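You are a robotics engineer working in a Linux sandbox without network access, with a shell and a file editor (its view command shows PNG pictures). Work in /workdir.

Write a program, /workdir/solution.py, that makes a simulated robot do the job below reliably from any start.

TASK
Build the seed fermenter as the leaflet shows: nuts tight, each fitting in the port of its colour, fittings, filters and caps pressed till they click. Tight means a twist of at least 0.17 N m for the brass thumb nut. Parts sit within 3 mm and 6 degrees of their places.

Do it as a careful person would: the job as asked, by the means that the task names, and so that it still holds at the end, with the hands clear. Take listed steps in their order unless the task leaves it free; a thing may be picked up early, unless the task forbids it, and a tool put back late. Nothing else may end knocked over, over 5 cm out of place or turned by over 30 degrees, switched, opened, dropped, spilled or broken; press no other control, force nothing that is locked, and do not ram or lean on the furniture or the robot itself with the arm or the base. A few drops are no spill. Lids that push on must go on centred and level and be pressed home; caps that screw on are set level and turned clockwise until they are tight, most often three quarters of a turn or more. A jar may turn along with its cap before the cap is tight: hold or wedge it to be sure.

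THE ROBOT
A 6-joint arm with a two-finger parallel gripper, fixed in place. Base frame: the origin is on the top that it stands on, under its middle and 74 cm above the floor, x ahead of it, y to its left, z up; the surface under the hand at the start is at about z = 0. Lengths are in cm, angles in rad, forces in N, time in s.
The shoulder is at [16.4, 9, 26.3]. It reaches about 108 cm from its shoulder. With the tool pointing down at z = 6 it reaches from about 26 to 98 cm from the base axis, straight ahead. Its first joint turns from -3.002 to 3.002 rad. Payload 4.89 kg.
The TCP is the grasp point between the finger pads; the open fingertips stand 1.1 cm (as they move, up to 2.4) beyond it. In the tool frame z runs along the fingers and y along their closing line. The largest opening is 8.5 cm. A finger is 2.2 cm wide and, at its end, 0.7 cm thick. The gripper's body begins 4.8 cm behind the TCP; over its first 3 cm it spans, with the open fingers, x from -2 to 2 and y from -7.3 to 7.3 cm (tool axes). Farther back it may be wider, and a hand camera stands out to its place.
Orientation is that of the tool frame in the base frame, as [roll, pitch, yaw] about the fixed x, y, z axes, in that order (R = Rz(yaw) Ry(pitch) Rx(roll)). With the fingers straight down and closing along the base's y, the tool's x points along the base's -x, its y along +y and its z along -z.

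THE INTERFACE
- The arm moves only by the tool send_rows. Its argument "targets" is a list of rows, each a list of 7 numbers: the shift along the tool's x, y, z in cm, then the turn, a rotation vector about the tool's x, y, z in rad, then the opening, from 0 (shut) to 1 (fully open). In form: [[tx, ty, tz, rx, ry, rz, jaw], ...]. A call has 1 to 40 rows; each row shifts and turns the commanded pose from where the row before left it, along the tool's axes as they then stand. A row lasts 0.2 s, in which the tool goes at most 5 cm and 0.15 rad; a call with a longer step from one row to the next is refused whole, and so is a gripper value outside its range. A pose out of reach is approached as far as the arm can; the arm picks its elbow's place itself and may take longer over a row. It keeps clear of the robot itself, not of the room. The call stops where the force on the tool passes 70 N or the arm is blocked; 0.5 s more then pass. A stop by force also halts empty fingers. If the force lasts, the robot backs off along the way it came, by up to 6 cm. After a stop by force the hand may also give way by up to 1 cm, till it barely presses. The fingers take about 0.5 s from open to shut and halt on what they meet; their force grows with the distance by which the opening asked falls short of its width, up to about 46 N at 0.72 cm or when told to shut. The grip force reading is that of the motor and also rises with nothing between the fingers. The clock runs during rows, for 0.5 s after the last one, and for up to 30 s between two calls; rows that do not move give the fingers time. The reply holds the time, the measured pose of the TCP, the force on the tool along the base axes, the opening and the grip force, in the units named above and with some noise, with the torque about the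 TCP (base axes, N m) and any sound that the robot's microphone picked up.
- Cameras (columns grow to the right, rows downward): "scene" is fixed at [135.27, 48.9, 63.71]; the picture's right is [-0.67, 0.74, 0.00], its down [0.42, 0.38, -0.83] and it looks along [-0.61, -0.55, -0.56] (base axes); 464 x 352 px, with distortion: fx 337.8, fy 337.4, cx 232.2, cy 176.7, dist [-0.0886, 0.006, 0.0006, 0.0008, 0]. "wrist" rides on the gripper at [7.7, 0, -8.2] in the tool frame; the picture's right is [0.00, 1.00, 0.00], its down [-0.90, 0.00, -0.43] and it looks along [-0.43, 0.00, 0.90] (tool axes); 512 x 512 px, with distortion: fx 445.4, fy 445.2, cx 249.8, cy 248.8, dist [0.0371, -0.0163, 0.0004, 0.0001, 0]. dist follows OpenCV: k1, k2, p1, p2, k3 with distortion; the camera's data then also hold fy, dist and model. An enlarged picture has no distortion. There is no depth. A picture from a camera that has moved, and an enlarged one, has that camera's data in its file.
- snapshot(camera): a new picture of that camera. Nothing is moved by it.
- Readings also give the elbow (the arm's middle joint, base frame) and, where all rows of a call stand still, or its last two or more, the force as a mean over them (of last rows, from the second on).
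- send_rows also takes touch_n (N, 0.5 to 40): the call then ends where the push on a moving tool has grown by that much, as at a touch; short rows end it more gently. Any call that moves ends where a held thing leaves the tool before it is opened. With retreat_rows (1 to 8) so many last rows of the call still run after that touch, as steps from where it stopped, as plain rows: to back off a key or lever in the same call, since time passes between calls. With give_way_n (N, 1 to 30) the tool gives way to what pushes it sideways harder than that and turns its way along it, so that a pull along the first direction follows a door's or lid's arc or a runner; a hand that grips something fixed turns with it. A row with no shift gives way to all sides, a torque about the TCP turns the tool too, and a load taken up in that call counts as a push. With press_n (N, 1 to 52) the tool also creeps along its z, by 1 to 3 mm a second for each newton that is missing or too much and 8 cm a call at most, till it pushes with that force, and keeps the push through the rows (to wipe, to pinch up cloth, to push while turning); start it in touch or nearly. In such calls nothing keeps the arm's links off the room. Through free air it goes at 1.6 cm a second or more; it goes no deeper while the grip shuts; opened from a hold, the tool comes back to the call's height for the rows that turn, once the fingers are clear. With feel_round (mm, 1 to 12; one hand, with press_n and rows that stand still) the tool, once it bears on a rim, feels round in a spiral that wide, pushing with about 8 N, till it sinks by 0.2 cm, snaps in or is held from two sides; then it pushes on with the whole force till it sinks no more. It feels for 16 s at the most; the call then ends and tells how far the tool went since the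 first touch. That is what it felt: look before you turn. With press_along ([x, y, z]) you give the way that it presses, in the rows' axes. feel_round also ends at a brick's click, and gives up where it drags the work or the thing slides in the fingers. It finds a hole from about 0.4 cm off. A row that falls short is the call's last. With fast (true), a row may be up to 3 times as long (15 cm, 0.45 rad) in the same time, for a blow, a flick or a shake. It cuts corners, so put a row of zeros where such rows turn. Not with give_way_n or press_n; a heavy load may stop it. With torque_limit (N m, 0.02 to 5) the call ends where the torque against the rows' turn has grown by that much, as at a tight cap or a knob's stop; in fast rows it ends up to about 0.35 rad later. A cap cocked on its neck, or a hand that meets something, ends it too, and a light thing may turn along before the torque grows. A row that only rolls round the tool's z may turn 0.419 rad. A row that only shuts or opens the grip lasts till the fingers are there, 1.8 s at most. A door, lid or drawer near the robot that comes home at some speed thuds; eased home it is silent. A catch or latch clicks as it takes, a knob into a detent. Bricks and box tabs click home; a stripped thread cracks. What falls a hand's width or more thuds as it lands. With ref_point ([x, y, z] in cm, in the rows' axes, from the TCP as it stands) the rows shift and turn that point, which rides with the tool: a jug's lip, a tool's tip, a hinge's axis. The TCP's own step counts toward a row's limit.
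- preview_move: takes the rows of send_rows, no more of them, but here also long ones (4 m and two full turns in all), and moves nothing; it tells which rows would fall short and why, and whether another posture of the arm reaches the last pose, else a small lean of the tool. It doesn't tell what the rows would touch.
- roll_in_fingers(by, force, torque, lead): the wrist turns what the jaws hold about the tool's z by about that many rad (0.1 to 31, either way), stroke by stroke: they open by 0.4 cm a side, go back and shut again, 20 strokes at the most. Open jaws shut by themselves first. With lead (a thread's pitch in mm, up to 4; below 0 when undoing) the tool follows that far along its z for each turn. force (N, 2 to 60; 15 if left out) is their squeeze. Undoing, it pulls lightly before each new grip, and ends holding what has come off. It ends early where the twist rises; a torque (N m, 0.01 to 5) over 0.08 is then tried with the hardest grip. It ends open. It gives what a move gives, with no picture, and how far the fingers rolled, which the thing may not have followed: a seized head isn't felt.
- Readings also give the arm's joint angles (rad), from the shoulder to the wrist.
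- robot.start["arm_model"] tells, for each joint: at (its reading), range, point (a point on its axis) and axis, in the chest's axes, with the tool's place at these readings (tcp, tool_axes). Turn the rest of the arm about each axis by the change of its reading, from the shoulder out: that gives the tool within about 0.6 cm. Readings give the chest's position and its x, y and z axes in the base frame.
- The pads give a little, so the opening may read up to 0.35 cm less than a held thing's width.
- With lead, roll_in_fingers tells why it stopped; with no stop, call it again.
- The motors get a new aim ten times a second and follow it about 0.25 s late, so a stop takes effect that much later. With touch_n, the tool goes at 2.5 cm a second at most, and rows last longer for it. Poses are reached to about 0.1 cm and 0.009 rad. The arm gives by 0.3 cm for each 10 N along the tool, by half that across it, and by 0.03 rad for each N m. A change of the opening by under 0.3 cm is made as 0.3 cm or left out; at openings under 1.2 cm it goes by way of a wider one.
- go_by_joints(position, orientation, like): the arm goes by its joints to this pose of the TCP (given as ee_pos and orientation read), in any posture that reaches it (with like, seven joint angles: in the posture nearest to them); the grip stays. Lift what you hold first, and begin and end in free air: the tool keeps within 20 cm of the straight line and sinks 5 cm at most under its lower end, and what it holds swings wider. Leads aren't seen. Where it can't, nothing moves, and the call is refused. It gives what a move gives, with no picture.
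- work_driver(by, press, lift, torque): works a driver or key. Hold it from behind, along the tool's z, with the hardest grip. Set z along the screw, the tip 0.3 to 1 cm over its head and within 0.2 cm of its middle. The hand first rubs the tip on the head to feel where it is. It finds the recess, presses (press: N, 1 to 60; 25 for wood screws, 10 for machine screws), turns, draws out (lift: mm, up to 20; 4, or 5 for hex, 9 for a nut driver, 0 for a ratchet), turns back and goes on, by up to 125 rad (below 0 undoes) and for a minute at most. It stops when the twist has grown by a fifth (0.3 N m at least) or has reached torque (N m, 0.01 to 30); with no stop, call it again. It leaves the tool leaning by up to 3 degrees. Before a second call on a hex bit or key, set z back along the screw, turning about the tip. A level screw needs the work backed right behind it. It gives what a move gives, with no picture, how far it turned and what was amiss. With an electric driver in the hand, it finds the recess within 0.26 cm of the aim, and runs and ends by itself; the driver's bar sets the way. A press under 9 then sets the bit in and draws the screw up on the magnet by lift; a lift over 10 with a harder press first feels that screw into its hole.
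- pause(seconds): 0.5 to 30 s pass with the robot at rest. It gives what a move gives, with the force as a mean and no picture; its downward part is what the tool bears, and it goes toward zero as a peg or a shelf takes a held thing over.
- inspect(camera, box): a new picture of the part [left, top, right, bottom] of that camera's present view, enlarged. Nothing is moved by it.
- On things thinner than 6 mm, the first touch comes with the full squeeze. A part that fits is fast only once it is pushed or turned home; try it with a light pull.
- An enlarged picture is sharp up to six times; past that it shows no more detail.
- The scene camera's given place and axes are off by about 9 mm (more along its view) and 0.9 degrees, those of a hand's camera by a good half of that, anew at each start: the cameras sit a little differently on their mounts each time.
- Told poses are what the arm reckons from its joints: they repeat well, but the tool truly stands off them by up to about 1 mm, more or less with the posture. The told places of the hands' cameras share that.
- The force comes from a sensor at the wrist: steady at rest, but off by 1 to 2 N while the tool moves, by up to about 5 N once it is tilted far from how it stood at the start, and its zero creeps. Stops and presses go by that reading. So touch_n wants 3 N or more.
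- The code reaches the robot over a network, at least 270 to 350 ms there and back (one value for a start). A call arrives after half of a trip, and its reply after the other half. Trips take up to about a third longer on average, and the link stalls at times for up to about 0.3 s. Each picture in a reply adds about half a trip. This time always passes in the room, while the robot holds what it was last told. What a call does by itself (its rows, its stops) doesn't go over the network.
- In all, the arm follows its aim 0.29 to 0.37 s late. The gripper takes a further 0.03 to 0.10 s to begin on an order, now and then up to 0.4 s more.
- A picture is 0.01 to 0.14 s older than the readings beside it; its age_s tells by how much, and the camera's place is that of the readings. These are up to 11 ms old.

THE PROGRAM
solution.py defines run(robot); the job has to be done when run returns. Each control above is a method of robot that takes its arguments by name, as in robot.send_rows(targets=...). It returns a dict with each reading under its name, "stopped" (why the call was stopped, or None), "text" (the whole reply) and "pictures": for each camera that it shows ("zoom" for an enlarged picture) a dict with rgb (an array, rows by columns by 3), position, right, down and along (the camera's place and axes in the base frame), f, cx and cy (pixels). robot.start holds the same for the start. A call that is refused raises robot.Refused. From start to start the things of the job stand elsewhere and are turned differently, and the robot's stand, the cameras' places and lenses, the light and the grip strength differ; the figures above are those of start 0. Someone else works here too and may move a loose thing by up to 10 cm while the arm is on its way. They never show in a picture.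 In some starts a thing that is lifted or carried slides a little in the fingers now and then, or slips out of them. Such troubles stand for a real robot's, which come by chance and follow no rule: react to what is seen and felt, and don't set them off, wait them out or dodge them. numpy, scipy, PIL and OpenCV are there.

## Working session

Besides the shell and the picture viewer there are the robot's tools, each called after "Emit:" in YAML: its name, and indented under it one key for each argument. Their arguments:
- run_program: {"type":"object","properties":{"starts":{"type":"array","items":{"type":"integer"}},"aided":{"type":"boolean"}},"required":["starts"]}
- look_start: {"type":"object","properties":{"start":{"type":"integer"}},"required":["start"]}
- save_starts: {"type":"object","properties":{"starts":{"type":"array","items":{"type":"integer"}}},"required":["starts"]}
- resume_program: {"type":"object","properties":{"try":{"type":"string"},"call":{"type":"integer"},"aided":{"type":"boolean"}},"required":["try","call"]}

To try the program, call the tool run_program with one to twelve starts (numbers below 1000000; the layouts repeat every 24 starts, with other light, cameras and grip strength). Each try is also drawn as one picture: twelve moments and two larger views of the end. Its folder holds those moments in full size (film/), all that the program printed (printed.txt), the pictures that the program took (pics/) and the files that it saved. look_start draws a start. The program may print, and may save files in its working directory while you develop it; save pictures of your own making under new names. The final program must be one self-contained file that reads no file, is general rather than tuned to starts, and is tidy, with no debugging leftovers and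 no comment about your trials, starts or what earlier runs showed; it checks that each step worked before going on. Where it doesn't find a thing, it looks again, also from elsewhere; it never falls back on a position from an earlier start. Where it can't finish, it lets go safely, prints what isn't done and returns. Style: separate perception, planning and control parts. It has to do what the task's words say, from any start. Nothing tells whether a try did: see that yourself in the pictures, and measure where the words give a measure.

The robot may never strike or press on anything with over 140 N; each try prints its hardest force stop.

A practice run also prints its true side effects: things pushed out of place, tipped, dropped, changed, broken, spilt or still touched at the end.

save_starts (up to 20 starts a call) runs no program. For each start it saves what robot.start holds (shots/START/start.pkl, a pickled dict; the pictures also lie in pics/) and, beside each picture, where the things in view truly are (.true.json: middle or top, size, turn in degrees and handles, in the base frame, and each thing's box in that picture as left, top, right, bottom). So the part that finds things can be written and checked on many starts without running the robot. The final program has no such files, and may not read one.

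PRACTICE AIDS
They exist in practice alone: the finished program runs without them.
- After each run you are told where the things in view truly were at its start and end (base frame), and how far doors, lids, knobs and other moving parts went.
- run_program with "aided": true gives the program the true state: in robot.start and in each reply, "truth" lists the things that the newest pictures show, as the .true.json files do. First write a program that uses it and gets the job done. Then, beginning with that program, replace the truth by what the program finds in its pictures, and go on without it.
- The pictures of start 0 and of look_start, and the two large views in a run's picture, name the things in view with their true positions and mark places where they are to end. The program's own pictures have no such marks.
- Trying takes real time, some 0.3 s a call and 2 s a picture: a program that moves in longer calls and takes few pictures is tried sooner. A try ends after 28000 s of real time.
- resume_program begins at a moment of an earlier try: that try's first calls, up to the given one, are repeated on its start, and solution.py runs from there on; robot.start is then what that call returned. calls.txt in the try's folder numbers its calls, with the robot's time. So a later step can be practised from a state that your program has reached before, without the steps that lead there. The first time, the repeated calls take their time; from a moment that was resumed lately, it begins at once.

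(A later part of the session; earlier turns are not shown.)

```bash
cd /workdir; cat src/p2_vision.py
```

```text
# ------------------------------------------------------------------------------------------------
# Perception
# ------------------------------------------------------------------------------------------------

GOOD_FIT, SURE_FIT = 0.35, 0.6
CAMERA_PITCH = np.radians(25.5)
MOUNT = frame((7.69, 0, -8.16), turn((0, -CAMERA_PITCH, 0)) @ turn(np.pi / 2 * UP))
HUES = {'red': (3, 9, 0.45), 'orange': (21, 8, 0.45), 'beige': (34, 14, 0.15), 'brass': (42, 12, 0.3),
        'yellow': (47, 10, 0.5), 'green': (132, 25, 0.3), 'teal': (184, 20, 0.25), 'blue': (221, 16, 0.5),
        'purple': (268, 25, 0.25)}


def fingertip(opening):
    """How far the fingertips stand beyond the TCP at this opening."""
    return np.sqrt(5.75 ** 2 - (opening / 2 - 0.57) ** 2) - 3.3


def ramp(value, low, high):
    return np.clip((value - low) / (high - low), 0, 1)


def tint(rgb, colour):
    """For each pixel, given as a multiple of the bench's colour, how much it looks like this colour, from 0 to 1."""
    hue, saturation, value = cv2.split(cv2.cvtColor(rgb.astype(np.float32), cv2.COLOR_RGB2HSV))
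    if colour == 'white':
        return ramp(saturation, 0.25, 0.15) * ramp(value, 0.95, 1.2)
    if colour == 'steel':
        return ramp(saturation, 0.3, 0.18) * ramp(value, 0.3, 0.5)
    if colour == 'black':
        return ramp(value, 0.75, 0.45) * ramp(saturation * value, 0.14, 0.07)
    centre, spread, least = HUES[colour]
    return np.exp(-(wrap(hue - centre, 360) / spread) ** 4) * ramp(saturation, least - 0.08, least + 0.08)


def likeness(rgb, bench, colour):
    """The tint in a light that shows the bench as given. An overexposed channel may be brighter than it reads."""
    return np.maximum(tint(rgb / bench, colour), tint(np.where(rgb > 250, (330, 285, 285), rgb) / bench, colour))


def sample(image, at):
    at = at.astype(np.float32)
    return cv2.remap(image, at[..., 0], at[..., 1], cv2.INTER_LINEAR, borderMode=cv2.BORDER_CONSTANT)


def edge_tensor(rgb, blur):
    """Edge power and its two parts by direction (cos 2a, sin 2a), and the power that mere grain reaches."""
    image = cv2.GaussianBlur(22 * np.sqrt(rgb.astype(np.float32) + 8), (0, 0), blur)
    gx, gy = cv2.Sobel(image, -1, 1, 0, scale=0.125), cv2.Sobel(image, -1, 0, 1, scale=0.125)
    xx, yy, xy = (gx * gx).mean(2), (gy * gy).mean(2), (gx * gy).mean(2)
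    grain = max(9 * float(np.percentile((xx + yy)[::3, ::3], 40)), (1.2 / blur) ** 2)
    return np.dstack([xx + yy, xx - yy, 2 * xy]), grain


class View:
    """An undistorted picture of the wrist camera, with the tool's pose and opening when it was taken."""

    def __init__(self, picture, opening):
        self.rgb, self.opening = picture['rgb'], opening
        self.focal, self.centre = picture['f'], np.array([picture['cx'], picture['cy']])
        self.size = np.array(self.rgb.shape[1::-1])
        axes = Rotation.from_matrix(np.array([picture['right'], picture['down'], picture['along']]).T)
        self.tool = frame(picture['position'], axes.as_matrix()) @ inverse(MOUNT)
        self.tensors = {}

    def pixels(self, in_camera):
        return in_camera[..., :2] / np.maximum(in_camera[..., 2:], 0.1) * self.focal + self.centre

    def tensor(self, blur):
        if blur not in self.tensors:
            self.tensors[blur] = edge_tensor(self.rgb, blur)
        return self.tensors[blur]

    def behind_fingers(self, in_tool, eye):
        """Which points, in the tool frame, the fingers hide from an eye at this place."""
        ray = in_tool - eye
        ray = np.where(abs(ray) < 1e-6, 1e-6, ray)
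        half, tip = self.opening / 2, fingertip(self.opening)
        hidden = np.zeros(in_tool.shape[:-1], bool)
        for side in (1, -1):
            for x, outer, end in ((1.18, 1.2, tip + 0.08), (2.0, 3.2, tip - 3.4)):
                a = (np.array([-x, side * (half - 0.03), -8]) - eye) / ray
                b = (np.array([x, side * (half + outer), end]) - eye) / ray
                hidden |= np.minimum(a, b).max(-1) < np.minimum(np.maximum(a, b).min(-1), 1)
        return hidden


class Sight:
    """A shape's edges in one view.

    place(x) gives the shape's pose in the camera's frame for the unknowns x; veil tells which points, in
    that frame, something else hides.
    """

    def __init__(self, view, shape, place, veil):
        self.view, self.shape, self.place, self.veil = view, shape, place, veil
        self.at = self.normal = self.double = self.scale = self.stretch = self.slope = None

    def linearise(self, x):
        """Projects the edges, and notes how they move with the unknowns. False if too few are in view."""
        pose, view = self.place(x), self.view
        eye = inverse(pose)[:3, 3]
        points, tangents = self.shape.edges(eye, 7 * norm(eye) / view.focal)
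        seen = apply(pose, points)
        at = view.pixels(seen)
        keep = (at > 3).all(1) & (at < view.size - 4).all(1) & (seen[:, 2] > 1) & ~self.veil(seen)
        points, self.at, self.scale = points[keep], at[keep], view.focal / seen[keep, 2]
        along = view.pixels(apply(pose, points + 0.01 * tangents[keep])) - self.at
        self.normal = along[:, ::-1] * [1, -1] / np.maximum(norm(along, axis=1), 1e-9)[:, None]
        self.stretch = norm(along, axis=1) / (0.01 * self.scale)
        self.double = np.c_[self.normal[:, 0] ** 2 - self.normal[:, 1] ** 2, 2 * self.normal.prod(1)]
        self.slope = np.stack([(view.pixels(apply(self.place(x + step), points)) - self.at) / 1e-4
                               for step in 1e-4 * np.eye(len(x))], 2)
        return len(points) >= 10

    def pace(self):
        """How far each edge point moves across its edge, in cm, for a unit of each unknown."""
        return np.einsum('ni,nik->nk', self.normal, self.slope) / self.scale[:, None]

    def agreement(self, steps, width):
        """For each trial step of the unknowns, how well edges of the right direction lie within this width."""
        tensor, grain = self.view.tensor(1.2)
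        field = tensor[..., 1:] / (tensor[..., :1] + grain)
        field = cv2.GaussianBlur(field, (0, 0), max(width * np.median(self.scale), 0.5))
        few = slice(None, None, len(self.at) * len(steps) // 500000 + 1)
        return np.concatenate([
            (sample(field, self.at[few] + np.einsum('nik,mk->mni', self.slope[few], part)) * self.double[few])
            .sum(2).mean(1) for part in np.array_split(steps, len(steps) // 2000 + 1)])

    def offsets(self, width):
        """From each edge point to the picture's best edge within about this width: its distance and its worth."""
        reach = max(2.5 * width * np.median(self.scale), 3)
        tensor, grain = self.view.tensor(1.2 if reach < 16 else 2.4)
        steps = np.linspace(-reach, reach, int(np.clip(3 * reach, 15, 61)))
        across = sample(tensor, self.at[:, None] + steps[None, :, None] * self.normal[:, None])
        strength = np.sqrt(np.maximum((across[..., 1:] * self.double[:, None]).sum(2), 0))
        left, mid, right = strength[:, :-2], strength[:, 1:-1], strength[:, 2:]
        worth = np.where((mid >= left) & (mid > right), mid ** 2 / (across[:, 1:-1, 0] + grain), 0)
        best = np.argmax(worth * np.sqrt(mid) * np.exp(-0.5 * (2.5 * steps[1:-1] / reach) ** 2), 1)
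        pick = np.arange(len(best)), best
        curve = np.minimum(left[pick] - 2 * mid[pick] + right[pick], -1e-6)
        pixels = steps[1:-1][best] + np.clip(0.5 * (left[pick] - right[pick]) / curve, -0.5, 0.5) * (steps[1] - steps[0])
        return pixels / self.scale, ramp(worth[pick], 0.25, 0.75)


def search(sight, x, spans):
    """The best of ever finer grids of the unknowns round x; spans gives the half range of each."""
    x, spans = np.array(x, float), np.array(spans, float)
    count = 12 if np.count_nonzero(spans) < 4 else 6
    for _ in range(4):
        if not sight.linearise(x):
            break
        pace = np.maximum(np.sqrt((sight.pace() ** 2).mean(0)), 1e-6)
        width = max((spans * pace).max() / count, 0.02)
        axes = [np.linspace(-span, span, 2 * int(np.ceil(span * p / width)) + 1) for span, p in zip(spans, pace)]
        steps = np.stack(np.meshgrid(*axes), -1).reshape(-1, len(x))
        x += steps[np.argmax(sight.agreement(steps, 0.7 * width))]
        if width < 0.035:
            break
        spans = np.minimum(spans, 2.5 * width / pace)
    return x


def refine(sights, x, spread, widths=(0.06, 0.04, 0.025, 0.015)):
    """Robust least squares on the edges' offsets, with the unknowns expected within spread of zero.

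    Returns the unknowns and the share of the edges that the pictures confirm.
    """
    x, prior, quality = np.array(x, float), np.diag(1 / np.square(spread)), 0.0
    for width in widths:
        usable = [sight for sight in sights if sight.linearise(x)]
        if not usable:
            return x, 0.0
        pace = np.vstack([sight.pace() for sight in usable])
        gap, worth = np.hstack([sight.offsets(width) for sight in usable])
        limit = np.maximum(width, 1 / np.concatenate([sight.scale for sight in usable]))
        step = np.zeros(len(x))
        for _ in range(4):
            weight = worth / (1 + ((gap - pace @ step) / limit) ** 2) ** 2 / (3 * limit) ** 2
            step = np.linalg.solve(pace.T @ (pace * weight[:, None]) + prior, pace.T @ (weight * gap) - prior @ x)
        x += step
        quality = float(np.mean(worth * (abs(gap - pace @ step) < 1.3 * limit)))
    return x, quality


class Eye:
    """The wrist camera: takes views and fits the parts' shapes to them."""

    CELL = 0.1

    def __init__(self, lens, arm):
        self.arm = arm
        self.focal, self.centre, self.size = lens['f'], np.array([lens['cx'], lens['cy']]), len(lens['rgb'])
        self.mount = MOUNT.copy()
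        self.bench = 0.0
        self.bench_colour = np.full(3, 150.0)

    def camera(self, view):
        return view.tool @ self.mount

    def look(self, point=None, radius=None):
        """A view of this radius round the point, or of all that the camera sees."""
        box = [0, 0, self.size, self.size]
        if point is not None:
            x, y, depth = apply(inverse(self.arm.pose @ self.mount), point)
            depth = max(depth, 1.0)
            half = self.focal * radius / depth * (1 + (x * x + y * y) / depth ** 2)
            half = np.clip(half, self.size / 12, self.size / 2 - 1)
            centre = np.clip(self.centre + self.focal * np.array([x, y]) / depth, half, self.size - 1 - half)
            box = [int(v) for v in (*(centre - half), *(centre + half))]
        view = View(self.arm.call('inspect', camera='wrist', box=box)['pictures']['zoom'], self.arm.opening)
        self.arm.correct(view.tool)
        return view

    def sees(self, view, point, radius):
        """Whether all within this radius of the point is in the view, clear of the fingers."""
        points = apply(inverse(self.camera(view)), point + radius * np.array([(1, 0, 0), (-1, 0, 0), (0, 1, 0), (0, -1, 0)]))
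        at = view.pixels(points)
        return (at > 0).all() and (at < view.size).all() and not self.veil(view, ())(points).any()

    def note_bench(self, view):
        """Learns in what colour the light shows the bench, which fills most of this view."""
        pixels = view.rgb[::4, ::4].reshape(-1, 3).astype(float)
        grey = pixels[(np.ptp(pixels, axis=1) < 0.25 * pixels.max(1)) & (pixels.max(1) > 50)]
        self.bench_colour = np.median(grey if len(grey) > 100 else pixels, 0)

    def veil(self, view, others):
        """A test for points in the camera's frame: do the fingers or these other things hide them?"""
        frames = [(thing.kind, inverse(thing.pose) @ self.camera(view)) for thing in others if thing.pose is not None]

        def hidden(points):
            result = view.behind_fingers(apply(self.mount, points), self.mount[:3, 3])
            for kind, into in frames:
                result |= kind.shape.hides(apply(into, points), into[:3, 3], 0.03)
            return result
        return hidden

    def fit(self, shape, pose, views, spread, spans=None, others=(), axes=np.eye(3), pivot=None, widths=(0.06, 0.04, 0.025, 0.015)):
        """Fits the shape, starting from this pose. Returns its pose and the share of its edges that was found.

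        spread tells how far it may be off, spans how far to search: three shifts and three turns along these axes.
        """
        free = np.flatnonzero(spread)

        def posed(x):
            change = np.zeros(6)
            change[free] = x
            return moved(pose, axes @ change[:3], axes @ change[3:], pivot)

        def sight(view):
            into = inverse(self.camera(view))
            return Sight(view, shape, lambda x: into @ posed(x), self.veil(view, others))

        sights = [sight(view) for view in views]
        x = np.zeros(len(free)) if spans is None else search(sights[0], np.zeros(len(free)), np.array(spans)[free])
        x, quality = refine(sights, x, np.array(spread)[free], widths)
        return posed(x), quality

    def stood_up(self, pose, view, height):
        """The pose upright, moved along the line of sight to this height."""
        eye = self.camera(view)[:3, 3]
        return upright(eye + (pose[:3, 3] - eye) * (height - eye[2]) / (pose[2, 3] - eye[2]), yaw_of(pose))

    def orient(self, kind, pose, view, others):
        """The pose, turned about its axis as the view best shows it."""
        into = inverse(self.camera(view))
        sight = Sight(view, kind.shape, lambda x: into @ pose @ upright((0, 0, 0), x[0]), self.veil(view, others))
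        steps = np.linspace(-0.09, 0.09, 13)[:, None]
        scores = [(score, yaw + step[0]) for yaw in np.arange(0, kind.period, 0.18) if sight.linearise(np.array([yaw]))
                  for score, step in zip(sight.agreement(steps, 0.08), steps)]
        return pose @ upright((0, 0, 0), max(scores, default=(0, 0))[1])

    def sight_axes(self, view, point):
        """Axes whose z runs along the view's line of sight through the point."""
        return turn(-lean_of(frame(axes=np.outer(unit(point - self.camera(view)[:3, 3]), UP))))

    def evidence(self, shape, pose, views, others):
        """How much more of the shape's edges these views bear out than chance would."""
        total = 0.0
        for view in views:
            sight = Sight(view, shape, lambda x, view=view: inverse(self.camera(view)) @ pose, self.veil(view, others))
            if sight.linearise(np.zeros(1)):
                gap, worth = sight.offsets(0.03)
                total += (worth * (abs(gap) < np.maximum(0.035, 1.3 / sight.scale)) - GOOD_FIT) @ sight.stretch
        return total

    def attitudes(self, kind, point, view, others):
        """Poses at any lean that fit the view with the part's heart near the point; the best come first."""
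        shape, axes, span = kind.whole or kind.shape, self.sight_axes(view, point), min(0.3 + 0.5 * kind.size, 2)
        leans = np.arange(0, 46, 15) if kind.radius > 3 else np.arange(0, kind.most_lean + 1, 30)
        spins = np.arange(0, np.pi / 3 if kind is PLATE else kind.period or 0.1, 0.36)
        starts = [frame(point, turn((*polar(lean, toward), 0))) @ upright((0, 0, 0), spin) @ frame(-kind.heart)
                  for lean, spin in product(np.radians(leans), spins)
                  for toward in np.linspace(0, 2 * np.pi, int(16 * np.sin(lean)) + 1, endpoint=False)]
        poses = [self.fit(shape, start, [view], (2, 2, 0.5, 0.15, 0.15, 0.3), (span, span, 0, 0, 0, 0.2), others,
                          axes, point, (0.1, 0.06, 0.04))[0] for start in starts]
        return sorted(poses, key=lambda pose: -self.evidence(shape, pose, [view], others))

    def strays(self, view, kind, others):
        """Lines of sight, likeliest first, to things of the kind's colour that stand out from what is around them."""
        camera = self.camera(view)
        size = kind.radius * view.focal * -camera[2, 2] / (camera[2, 3] - self.bench)
        around = cv2.medianBlur(view.rgb, min(int(3 * size) + 10, 127) * 2 + 1) + 20.0
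        weight = ramp((abs(view.rgb + 20.0 - around) / around).max(2), 0.06, 0.25).astype(np.float32)
        weight *= likeness(view.rgb, self.bench_colour, kind.colour)
        for other in others:
            known = np.zeros(weight.shape, np.uint8)
            corners = view.pixels(apply(inverse(camera) @ other.pose, other.kind.skin[:, :3]))
            cv2.fillConvexPoly(known, cv2.convexHull(np.clip(corners, -3000, 3000).astype(np.int32)), 1)
            weight *= 1 - cv2.dilate(known, np.ones((5, 5))) * (0.6 if other.kind.radius > 3 else 0.95)
        score = cv2.GaussianBlur(weight, (0, 0), 0.75 * size)
        peaks = np.argwhere((score >= cv2.dilate(score, np.ones((2 * int(size) + 1,) * 2))) & (score > 0.06))
        return [camera[:3, :3] @ unit(np.r_[(peak[::-1] - view.centre) / view.focal, 1])
                for peak in sorted(peaks, key=lambda peak: -score[tuple(peak)])]

    def calibrate(self, sightings):
        """Finds how the camera truly sits on the hand, from (thing, views) seen from several sides."""
        def posed(index, x):
            change = x[6 + 4 * index:]
            return moved(sightings[index][0].pose, change[:3], change[3] * UP)

        def mounted(x):
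            return self.mount @ frame(x[:3], turn(x[3:6]))

        def sight(index, view):
            return Sight(view, sightings[index][0].kind.shape,
                         lambda x: inverse(view.tool @ mounted(x)) @ posed(index, x), self.veil(view, ()))

        spread = np.array([0.5] * 3 + [0.015] * 3 + [1, 1, 0.5, 0.1] * len(sightings))
        rows, gaps = [], []
        for index, (thing, views) in enumerate(sightings):
            for view in views:
                pose, quality = self.fit(thing.kind.shape, thing.pose, [view], (2, 2, 1, 0.02, 0.02, 0.1),
                                         (1.5, 1.5, 0, 0, 0, 0.05))
                found, model = inverse(self.camera(view)) @ pose, sight(index, view)
                if quality > 0.3:
                    marks = np.array([(x, y, z) for x, y, z, _ in thing.kind.shape.circles])

                    def spots(x, model=model, marks=marks, view=view):
                        return view.pixels(apply(model.place(x), marks)).ravel() / view.focal * 1000
                    start = spots(0 * spread)
                    rows.append(np.array([(spots(step) - start) / 1e-4 for step in 1e-4 * np.eye(len(spread))]).T)
                    gaps.append(view.pixels(apply(found, marks)).ravel() / view.focal * 1000 - start)
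        if len(rows) < 4:
            raise Trouble('too few good views to calibrate the camera')
        pace = np.vstack(rows)
        x = np.linalg.solve(pace.T @ pace + np.diag(1 / spread ** 2), pace.T @ np.concatenate(gaps))
        x, quality = refine([sight(index, view) for index, (_, views) in enumerate(sightings) for view in views],
                            x, spread, (0.08, 0.05, 0.03, 0.02, 0.015))
        poses = [posed(index, x) for index in range(len(sightings))]
        self.mount = mounted(x)
        return poses, quality

    def colour_share(self, view, pose, patch, colour, others=()):
        """How much of a ring-shaped patch (inner radius, outer radius, height) at this pose has the colour."""
        inner, outer, height = patch
        radii, angles = np.meshgrid(np.linspace(inner, outer, 7)[1:-1], np.linspace(0, 6.2, 32))
        points = apply(inverse(self.camera(view)) @ pose, np.c_[(*polar(radii.ravel(), angles.ravel()),
                                                                 np.full(radii.size, height))])
        at = view.pixels(points)
        seen = (at > 0).all(1) & (at < view.size - 1).all(1) & ~self.veil(view, others)(points)
        if seen.sum() < 10:
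            return 0.0
        pixels = sample(view.rgb, at[None, seen])
        glare = (pixels.max(2) > 245) & (colour != 'white')
        return float(np.average(likeness(pixels, self.bench_colour, colour), weights=np.where(glare, 0.05, 1)))

    def plan_view(self, view, grid, height):
        """The picture as if seen from straight above, true to scale at this height, and where it is valid."""
        points = apply(inverse(self.camera(view)), np.dstack([grid, np.full(grid.shape[:2], height)]))
        at = view.pixels(points)
        valid = (at > 1).all(2) & (at < view.size - 2).all(2) & (points[..., 2] > 1)
        return sample(view.rgb, at), cv2.erode(valid.astype(np.float32), np.ones((5, 5)))

    def footprint(self, view):
        """A grid of the places (x, y) on the bench that the view covers."""
        camera = self.camera(view)
        corners = np.array([(0, 0), (1, 0), (0, 1), (1, 1)]) * view.size
        rays = np.c_[(corners - view.centre) / view.focal, np.ones(4)] @ camera[:3, :3].T
        ends = camera[:2, 3] + rays[:, :2] * ((camera[2, 3] - self.bench) / np.maximum(-rays[:, 2], 0.75))[:, None]
        low, high = np.minimum(ends.min(0), camera[:2, 3]), np.maximum(ends.max(0), camera[:2, 3])
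        return np.dstack(np.meshgrid(np.arange(low[0], high[0], self.CELL), np.arange(low[1], high[1], self.CELL)))

    def spot(self, view, kind, foot, count=12):
        """The likeliest places in the view for a part of this kind that stands upright at this height."""
        grid = self.footprint(view)

        def disc(radius):
            steps = np.arange(-int(radius / self.CELL) - 3, int(radius / self.CELL) + 4) * self.CELL
            x, y = np.meshgrid(steps, steps)
            return np.hypot(x, y), np.arctan2(y, x)

        def spread_over(image, kernel):
            return cv2.filter2D(image, cv2.CV_32F, kernel.astype(np.float32), borderType=cv2.BORDER_CONSTANT)

        edges = 0
        for radius, height in kind.signs:
            rgb, valid = self.plan_view(view, grid, foot + height)
            tensor, _ = edge_tensor(rgb, 0.7)
            field = tensor[..., 1:] / (tensor[..., :1] + 16) * valid[..., None]
            far, angle = disc(radius)
            ring = np.exp(-0.5 * ((far - radius) / (0.06 + 0.015 * radius)) ** 2)
            ring /= ring.sum() * len(kind.signs)
            edges += spread_over(field[..., 0], ring * np.cos(2 * angle))
            edges += spread_over(field[..., 1], ring * np.sin(2 * angle))
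        inner, outer, height = kind.patch
        rgb, valid = self.plan_view(view, grid, foot + height)
        far, _ = disc(outer)
        face = (far >= inner) & (far <= outer)
        colour = spread_over(likeness(rgb, self.bench_colour, kind.colour) * valid, face / face.sum())
        score = (np.maximum(edges, 0) + 0.1) * colour
        peaks = np.argwhere((score >= cv2.dilate(score, np.ones((15, 15)))) & (score > 0.22))
        peaks = sorted(peaks, key=lambda peak: -score[tuple(peak)])[:count]
        return [np.r_[grid[row, column], foot] for row, column in peaks]
```

```bash
cd /workdir; cat src/p3_plan.py src/p4_control.py
```

```text
# ------------------------------------------------------------------------------------------------
# Planning
# ------------------------------------------------------------------------------------------------

UPPER_ARM, FOREARM, SIDESTEP, WRIST, HAND = 42.5, 39.2, 13.4, 10.0, 24.2
DOWNWARD = np.diag([-1.0, 1.0, -1.0])
PLAY = 0.6
LEAST_ROOM = 0.15
APPROACH, HOVER = 5.0, 3.0
YAWS = np.radians(np.arange(0, 360, 5))
TILTS = np.radians([0, 5, -5, 10, -10, 15, -15, 20, 24, 28, 31, 34, 37, 40, 43, 46, 50])


def heading(yaw, tilt=0.0):
    """The axes of a tool that points down, turned by yaw and then tilted toward its camera's side."""
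    return turn(yaw * UP) @ turn((0, tilt, 0)) @ DOWNWARD


def holding(kind, yaw, tilt, wall):
    """The tool's pose in a part's frame, holding it with this yaw and tilt, this far beside its axis."""
    axes = heading(yaw, tilt)
    tips = turn(yaw * UP) @ (-1.1 * np.sin(tilt), wall, kind.grip + 1.1 * abs(np.sin(tilt)))
    return frame(tips - fingertip(kind.width) * axes[:, 2], axes)


def pad_corners(pose, width):
    """The two corners of the fingertips, midway between the fingers."""
    return apply(pose, [(x, 0, fingertip(width)) for x in (-1.1, 1.1)])


def is_pinch(pose, width, floor):
    """Whether the fingers, at this pose of the tool, close on a level line and clear of the floor."""
    return abs(pose[2, 1]) < 0.07 and pad_corners(pose, width)[:, 2].min() > floor + 0.12


def pinches(thing, yaw, tilt):
    """Tool poses with this yaw and tilt that pinch a fallen thing, each with the length of its waist between the pads."""
    kind, axes, floor = thing.kind, heading(yaw, tilt), thing.lowest
    waist = apply(thing.pose, np.outer(np.linspace(*kind.waist, 31), UP))
    for aside, deep in product(np.arange(-1.5, 1.6, 0.25), np.arange(-0.25, 1.3, 0.25)):
        pose = frame(waist.mean(0) + axes @ (aside, 0, deep - fingertip(kind.width)), axes)
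        x, _, z = apply(inverse(pose), waist).T
        length = np.ptp(kind.waist) * np.mean((abs(x) < 1.05) * ramp(fingertip(kind.width) - z, 0, 0.45))
        is_clear = kind.is_plain or apply(inverse(thing.pose), pad_corners(pose, kind.width))[:, 2].min() > kind.grip
        if length > 0.22 and is_clear and is_pinch(pose, kind.width, floor):
            yield pose, length


def upturns(thing):
    """Ways to turn a fallen thing upright, or else nearer to that, or just to lay it elsewhere.

    Each is a cost, the tool's pose in the thing's frame, and the thing's new pose with its heart over the origin.
    """
    kind, axis = thing.kind, thing.pose[:3, 2]
    yaws = YAWS[::6] if abs(axis[2]) > 0.997 else np.arctan2(axis[1], axis[0]) + np.array([0, np.pi])
    for yaw, tilt in product(yaws, np.radians(np.arange(-45, 61, 5))):
        options, lean = list(pinches(thing, yaw, tilt)), np.arctan2(axis[:2] @ polar(1, yaw), axis[2])
        leans_left = {lean: 16, 0: 0}
        if not kind.rest:
            leans_left.update({left: 4 * abs(left) for left in (0.15, -0.15, 0.3, -0.3) if abs(left) < abs(lean)})
        if abs(lean) > 1.9:
            leans_left.update({left: 8 + abs(left) for left in (1.1, -1.1, 1.45, -1.45, 1.75, -1.75)})
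        for left, price in leans_left.items():
            swing, hangs = wrap(left - lean), kind.rest and not left
            if not options or not -0.8 < tilt + swing < 1.05 + 0.3 * bool(hangs):
                continue
            axes = turn((0, swing, 0)) @ turn(-yaw * UP) @ thing.pose[:3, :3]
            axes = axes if left else turn(lean_of(frame(axes=axes))) @ axes
            pose = frame(-axes @ kind.heart * (1, 1, 0), axes)
            pose[2, 3] = 0 if hangs else -Thing(kind, pose).lowest
            ways = []
            for tool, length in options:
                grasp = inverse(thing.pose) @ tool
                drop = max((0.5 if hangs else 0.1) - pad_corners(pose @ grasp, kind.width)[:, 2].min(), 0)
                cost = price + 3 * max(1.6 - length, 0) ** 2 + 4 * drop + 0.5 * (tilt ** 2 + (tilt + swing) ** 2)
                ways += [(cost, grasp, moved(pose, drop * UP))] * int(drop <= (0 if hangs else 0.6))
            yield from sorted(ways, key=lambda way: way[0])[:1]


def beads(a, b, radius, count):
    """Balls (x, y, z, radius) in a row."""
    return np.c_[np.linspace(a, b, count), np.full(count, radius)]


def hand_balls(opening):
    """Balls that fill the finger pads, and balls that fill the rest of the hand, in the tool frame."""
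    half, tip = opening / 2, fingertip(opening)
    pads, rest = [], [beads((0, 0, -10.6), (0, 0, -HAND - 3), 4.6, 8), beads((8.2, 0, -9.3), (4, 0, -13), 2.4, 4)]
    for side in (1, -1):
        rest.append(beads((-4.6, 0.8 * side, -9.6), (-4.6, 0.8 * side, -11.6), 1.6, 2))
        pads += [beads((x, side * (half + 0.38), tip - 0.36), (x, side * (half + 0.38), tip - 3.5), 0.42, 7)
                 for x in (-0.78, -0.26, 0.26, 0.78)]
        knuckle = 5.6 + 0.07 * opening
        for x in (-0.8, 0.8):
            links = [(x, side * (half + 0.7), tip - 3.2), (x, side * (half + 2.5), tip - 5.1), (x, side * knuckle, -6.6)]
            rest += [beads(links[0], links[1], 0.7, 4), beads(links[1], links[2], 0.8, 6),
                     beads(links[2], (x, side * 3, -8.6), 1.2, 3),
                     beads((1.5 * x, side * (half + 0.8), tip - 4.5), (1.5 * x, side * 1.3, -7.8), 0.8, 6)]
    return np.vstack(pads), np.vstack(rest)


def carried(pose, balls):
    return np.c_[apply(pose, balls[:, :3]), balls[:, 3]]


class Linkage:
    """The arm's kinematics, with its elbow up and its wrist as at the start."""

    def __init__(self, start):
        model = start['arm_model']
        self.base = np.add(start['chest position'], model['point'][0])
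        self.limits = np.delete(model['range'], 2, 0) + [0.04, -0.04]
        self.limits[2, 0] = 0.14

    def chain(self, joints):
        """The tool's pose at these joint angles, and balls that fill the forearm and the wrist."""
        ahead, left = np.r_[polar(1, joints[0]), 0], np.r_[polar(1, joints[0] + np.pi / 2), 0]
        pitch = joints[1] + joints[2] - joints[3]
        upper, fore, up, out = (np.sin(angle) * ahead + np.cos(angle) * UP
                                for angle in (joints[1], joints[1] + joints[2], pitch, pitch + np.pi / 2))
        elbow = self.base + UPPER_ARM * upper
        wrist = elbow + FOREARM * fore
        corner = wrist + SIDESTEP * left
        z = np.cos(joints[4]) * left - np.sin(joints[4]) * up
        x = -np.cos(joints[5]) * out - np.sin(joints[5]) * np.cross(z, out)
        balls = np.vstack([beads(elbow, wrist, 4.6, 20), beads(wrist - 2 * left, corner, 4.8, 7),
                           beads(corner - 2 * out, corner + WRIST * out, 4.8, 6),
                           beads(elbow, elbow + 14 * left, 7.0, 3)])
        return frame(corner + WRIST * out + HAND * z, np.c_[x, np.cross(z, x), z]), balls

    def solve(self, pose, strict=True):
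        """The joint angles for this pose; None if it is out of reach, unless the nearest ones will do."""
        x, z = pose[:3, 0], pose[:3, 2]
        centre = pose[:3, 3] - HAND * z - self.base
        swing = np.arctan2(centre[1], centre[0]) - np.arcsin(min(SIDESTEP / np.hypot(*centre[:2]), 1))
        ahead, left = np.r_[polar(1, swing), 0], np.r_[polar(1, swing + np.pi / 2), 0]
        out = unit(np.cross(z, left))
        far, high = (centre - WRIST * out) @ ahead, (centre - WRIST * out)[2]
        bend = np.arccos(np.clip((far ** 2 + high ** 2 - UPPER_ARM ** 2 - FOREARM ** 2) / (2 * UPPER_ARM * FOREARM), -1, 1))
        lean = np.arctan2(far, high) - np.arctan2(FOREARM * np.sin(bend), UPPER_ARM + FOREARM * np.cos(bend))
        joints = np.array([swing, lean, bend, lean + bend - np.arctan2(-out[2], out @ ahead), np.arccos(z @ left),
                           np.arctan2(-x @ np.cross(z, out), -x @ out)])
        within = (joints >= self.limits[:, 0]).all() and (joints <= self.limits[:, 1]).all()
        return joints if within or not strict else None


class Planner:
    """Chooses poses and paths that are in reach and clear of the things and of the furniture."""

    def __init__(self, linkage, things):
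        self.linkage, self.things = linkage, things
        self.hands = {}

    def gap_to_things(self, balls, ignore=()):
        return min((thing.gaps(balls).min() for thing in self.things if thing.pose is not None and thing not in ignore),
                   default=np.inf)

    @staticmethod
    def gap_to_furniture(balls):
        """The bench lies under the work; the pegboard and the leaflet's sloping stand are to the right of it."""
        x, y, z, radius = balls.T
        leaflet = np.max([68 - x, 0.87 * (y + 19 + 0.55 * z), z - 30], 0)
        return (np.min([z, y + 43, leaflet], 0) - radius).min()

    def is_on_bench(self, point):
        return 22 < point[0] < 118 and point[1] < 21 and self.gap_to_furniture(np.array([(*point[:2], 1, 0)])) > 0

    def room(self, joints, opening, ignore=(), load=None):
        """The least gap between the arm, with its load (thing, pose in the tool frame), and all else."""
        opening = round(opening, 1)
        if opening not in self.hands:
            self.hands[opening] = hand_balls(opening)
        pose, arm = self.linkage.chain(joints)
        pads, rest = (carried(pose, balls) for balls in self.hands[opening])
        balls = np.vstack([arm, rest])
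        if load:
            thing, held = load
            balls, ignore = np.vstack([balls, carried(pose @ held, thing.kind.skin)]), (thing, *ignore)
        return min(self.gap_to_things(np.vstack([balls, pads]), ignore), self.gap_to_furniture(balls),
                   (pads[:, 2] - pads[:, 3]).min() + 0.6)

    def room_over(self, pose, heights, opening, ignore=()):
        """The least gap with the tool at these heights over the pose; negative where one is out of reach."""
        solutions = [self.linkage.solve(moved(pose, height * UP)) for height in heights]
        if any(joints is None for joints in solutions) or np.ptp([joints[5] for joints in solutions]) > 1:
            return -1.0
        return min(self.room(joints, opening, ignore) for joints in solutions)

    def rise(self, pose, height):
        """Joint angles on the way straight up to this height, with the tool drawn in toward the base if need be."""
        inward = unit((self.linkage.base - pose[:3, 3]) * [1, 1, 0])
        own, way = self.linkage.solve(pose, strict=False), []
        climb = max(height - pose[2, 3], 0)
        for up in np.linspace(0, climb, int(np.ceil(climb / 4)) + 1)[1:]:
            for drawn in np.arange(0, 20, 1.0):
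                joints = self.linkage.solve(moved(pose, up * UP + drawn * inward), strict=False)
                if joints[2] >= min(self.linkage.limits[2, 0], own[2]):
                    break
            way.append(np.r_[joints[:5], own[5]])
        return way

    def rows(self, first, last):
        """How many rows a move between these joint angles takes."""
        poses = [self.linkage.chain(joints)[0] for joints in np.linspace(first, last, 6)]
        paces = [max(norm((b - a)[:3, 3]) / 4.3, norm(turn_between(a, b)) / 0.14) for a, b in zip(poses, poses[1:])]
        return int(np.ceil(5 * max(paces) - 0.05))

    def route(self, start, goal, opening, load=None):
        """Poses that lead from the start to the goal, over the top of whatever is between them."""
        first, last = self.linkage.solve(start, strict=False), self.linkage.solve(goal)
        if last is None:
            raise Trouble('a pose is out of reach')
        at_ends = min(self.room(first, opening, load=load), self.room(last, opening, load=load))
        lowest = min(start[2, 3], goal[2, 3])
        if norm((goal - start)[:2, 3]) > 14:
            tops = [thing.highest for thing in self.things if thing.pose is not None and not (load and thing is load[0])]
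            hanging = apply(load[1], load[0].kind.bottom * UP)[2] if load else 0
            lowest = max(tops + [STUD_TOP]) + max(hanging, 2.4) + 2.5
        for wanted, height in product((1.5, 0.6, 0.1), lowest + np.arange(0, 24, 3)):
            corners = [first, *self.rise(start, height), *self.rise(goal, height)[::-1], last]
            path = [joints for a, b in zip(corners, corners[1:]) for joints in np.linspace(a, b, 2 * self.rows(a, b) + 1)[1:]]
            if all(self.room(joints, opening, load=load) >= min(wanted, at_ends - 0.15) for joints in path):
                return [self.linkage.chain(joints)[0] for joints in path[1:-1:2]] + [goal]
        raise Trouble('there is no clear way')

    def viewpoint(self, point, distance, yaw, slant, opening, load=None):
        """A clear pose from which the camera looks at the point, with about this yaw and slant from the vertical."""
        for yaw_change in sorted(np.radians(np.arange(-180, 180, 20)), key=abs):
            for slant_change in (0, -0.2, -0.4, 0.2, 0.45):
                axes = heading(yaw + yaw_change, CAMERA_PITCH - slant - slant_change)
                pose = frame(point - axes @ apply(MOUNT, (0, 0, distance)), axes)
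                joints = self.linkage.solve(pose)
                is_off_base = norm((pose[:3, 3] - self.linkage.base)[:2]) > 22
                if joints is not None and is_off_base and self.room(joints, opening, load=load) > 2:
                    return pose
        raise Trouble('there is no place to look from')

    def rate(self, pose, heights, opening, ignore):
        """The wrist's roll at this pose, and a cost that grows as room or reach run short there and at these heights."""
        joints = self.linkage.solve(pose)
        room = -1.0 if joints is None else self.room_over(pose, heights, opening, ignore)
        if room < LEAST_ROOM:
            return 0.0, np.inf
        return joints[5], 3 * max(1 - room, 0) + 4 * max(0.4 - joints[2], 0) + 3 * max(abs(joints[5]) - 2.8, 0)

    def stance(self, point, opening, ignore, roll):
        """The roomiest pose that points the tool straight down at the point; roll is the wrist's present one."""
        poses = [frame(point, heading(yaw)) for yaw in YAWS]
        rolls, costs = np.array([self.rate(pose, (0, 2), opening, ignore) for pose in poses]).T
        if costs.min() == np.inf:
            raise Trouble('there is no room for the hand')
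        return poses[np.argmin(costs + 0.3 * abs(rolls - roll))]

    def grasp(self, thing, goal, heights, roll):
        """Chooses how to hold a thing from its top, so that it can go to the goal.

        heights are those over the goal that the tool must pass; roll is the wrist's present one.
        Returns the tool's pose in the thing's frame and the turn that the thing gets at the goal, or None.
        """
        kind, opening = thing.kind, thing.kind.width + 2 * PLAY
        spins = YAWS[None, :] - YAWS[:, None]
        unfit = np.where(abs(wrap(spins, kind.period or YAWS[1])) < 0.01, 0, np.inf)
        lifts = (0, 2.5, max(APPROACH, 1.5 - kind.bottom))
        chosen, lowest, floor = None, np.inf, thing.lowest
        for tilt, wall in product(TILTS, {kind.wall, -kind.wall}):
            price = 1.5 * bool(tilt) + 6 * abs(tilt)
            if price >= lowest:
                continue
            grasps = [holding(kind, yaw, tilt, wall) for yaw in YAWS]
            rolls, costs = np.array([self.rate(thing.pose @ grasp, lifts, opening, (thing,))
                                     if is_pinch(thing.pose @ grasp, kind.width, floor) else (0, np.inf)
                                     for grasp in grasps]).T
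            if price + costs.min() < lowest:
                ends, more = np.array([self.rate(goal @ grasp, heights, opening, (thing,)) for grasp in grasps]).T
                total = price + (costs + 0.1 * abs(rolls - roll))[:, None] + more + 0.1 * abs(ends - rolls[:, None]) + unfit
                best = np.unravel_index(total.argmin(), total.shape)
                if total[best] < lowest:
                    chosen, lowest = (grasps[best[0]], spins[best]), total[best]
        return chosen

    def free_places(self, thing, bench):
        """Places on the bench with the most room round them, the nearer to the thing the better."""
        places = np.array([(x, y, bench) for x in np.arange(44, 95, 5.0) for y in np.arange(-10, 11, 5.0)])
        room = [min(self.gap_to_things(beads(place + UP, place + 8 * UP, 0, 2), (thing,)), 12) for place in places]
        return places[np.argsort(0.04 * norm(places - thing.middle, axis=1) - room)[:4]]

    def upturn(self, thing, bench):
        """Chooses how to pick up a fallen thing, and where to stand it, hang it up or lay it across the arm's reach.

        Returns the tool's pose in the thing's frame and the thing's new pose, or None.
        """
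        kind, opening = thing.kind, thing.kind.width + 2 * PLAY
        lifts, free = (0, 2.5, max(APPROACH, 1.5 - kind.bottom)), self.free_places(thing, bench)
        chosen, lowest = None, np.inf
        for price, grasp, pose in sorted(upturns(thing), key=lambda way: way[0]):
            if price >= lowest:
                break
            price += self.rate(thing.pose @ grasp, lifts[:2], opening, (thing,))[1]
            hangs = kind.rest and not Thing(kind, pose).leans
            for place, yaw in product([thing.slot[:3, 3]] if hangs else free, YAWS[::3 if hangs else 6]):
                goal = upright(place, yaw) @ pose
                cost = price + 3 * abs(goal[:2, 2] @ unit(place[:2]))
                if cost + 0.3 < lowest and (hangs or self.gap_to_things(carried(goal, kind.skin), (thing,)) > 1):
                    cost += self.rate(goal @ grasp, lifts, opening, (thing,))[1]
                    if cost < lowest:
                        chosen, lowest = (grasp, goal), cost
        return chosen


# ------------------------------------------------------------------------------------------------
# Control
# ------------------------------------------------------------------------------------------------

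FULL_OPENING = 8.5
SIDE_GIVE = 0.015
WRIST_SWING = 2.95


class Arm:
    """Moves the tool, and keeps its pose in the frame in which the wrist camera's place is told."""

    def __init__(self, robot):
        self.robot = robot
        self.offset, self.idle_force = np.zeros(3), np.zeros(3)
        self.reply = self.pose = self.opening = None
        self.clicked = False
        self.note(robot.start)
        self.jaw = min(self.opening / FULL_OPENING, 1.0)
        self.offset = View(robot.start['pictures']['wrist'], self.opening).tool[:3, 3] - self.pose[:3, 3]
        self.note(robot.start)

    @property
    def roll(self):
        return self.reply['joint angles'][-1]

    @property
    def push(self):
        """The force on the tool, less what it read when it last settled in free air."""
        return self.reply['force'] - self.idle_force

    def call(self, control, **arguments):
        """Calls one of the robot's controls, and listens for a click."""
        try:
            reply = getattr(self.robot, control)(**arguments)
        except self.robot.Refused as refusal:
            raise Trouble(f'the robot refused a call: {refusal}') from None
        self.clicked |= 'snap' in reply['text'].partition('heard:')[2]
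        return reply

    def note(self, reply):
        """Takes over the readings of a move. Returns why it was stopped, or None."""
        self.reply, self.opening = reply, reply['opening']
        self.pose = frame(reply['ee_pos'] + self.offset, Rotation.from_euler('xyz', reply['orientation']).as_matrix())
        return reply.get('stopped')

    def correct(self, pose):
        """Takes over the finer reading of the pose that comes with a picture."""
        self.offset += 0.1 * (pose - self.pose)[:3, 3]
        self.pose = pose

    def send(self, rows, **options):
        """Returns why the rows were stopped, or None."""
        for first in range(0, len(rows), 40):
            targets = [[*map(float, row), self.jaw] for row in rows[first:first + 40]]
            stopped = self.note(self.call('send_rows', targets=targets, **options))
            if stopped:
                return stopped
        return None

    def follow(self, poses, stride=4.5, **options):
        """Goes straight from one of the poses to the next, by rows of this length at most."""
        rows, here, last = [], self.pose, self.pose
        for pose in poses:
            shift, spin = (pose - last)[:3, 3], turn_between(last, pose)
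            count = int(max(norm(shift) / stride, norm(spin) / 0.145)) + 1
            for share in np.arange(1, count + 1) / count:
                goal, axes = moved(last, share * shift, share * spin), here[:3, :3]
                step, twist = np.round((goal - here)[:3, 3] @ axes, 2), np.round(turn_between(here, goal) @ axes, 3)
                rows.append(np.r_[step, twist])
                here = here @ frame(step, turn(twist))
            last = pose
        return self.send(rows, **options)

    def shift(self, step, stride=4.5, **options):
        return self.follow([moved(self.pose, step)], stride, **options)

    def settle(self, pose):
        """Comes down on the pose, which is in free air, from just above it."""
        self.follow([moved(pose, height * UP) for height in (0.8, 0.4, 0.2, 0)])
        self.idle_force = np.array(self.reply['force'])

    def grip(self, opening):
        self.jaw = float(np.clip(opening / FULL_OPENING, 0, 1))
        self.send(np.zeros((2, 6)))

    def feel_in(self):
        """Feels for the way into a hole under the load, and pushes lightly till it sinks no more."""
        self.send(np.zeros((2, 6)), press_n=8, feel_round=3, press_along=[float(v) for v in -self.pose[2, :3]])

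    def press(self, most, depth=np.inf):
        """Presses down by steps, yielding sideways, till it clicks, is this deep or pushes this hard; then eases off."""
        start, sent = self.pose, np.zeros(3)
        for _ in range(int(most / 4) + 2):
            if self.clicked or self.push[2] > most or (start - self.pose)[2, 3] > depth:
                break
            step = SIDE_GIVE * self.push * (1, 1, 0) - 0.25 * UP
            if self.shift(step):
                return
            sent += step
        if self.push[2] > 3:
            self.shift(0.85 * ((self.pose - start)[:3, 3] - sent))

    def twist(self, angle, advance=0.0, **options):
        """Advances along the tool's axis, then rolls the wrist by the angle."""
        count = int(abs(angle) / 0.41) + 1
        return self.send([(0, 0, advance, 0, 0, 0)] * bool(advance) + [(0, 0, 0, 0, 0, angle / count)] * count, **options)

    def tighten(self, torque):
        """Turns the nut between the fingers till the twist rises to the torque. Tells whether it did."""
        stopped = self.note(self.call('roll_in_fingers', by=6.0, force=15, torque=torque, lead=10 * THREAD_PITCH))
        self.jaw = self.opening / FULL_OPENING
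        return 'rose to the torque' in (stopped or '')
```

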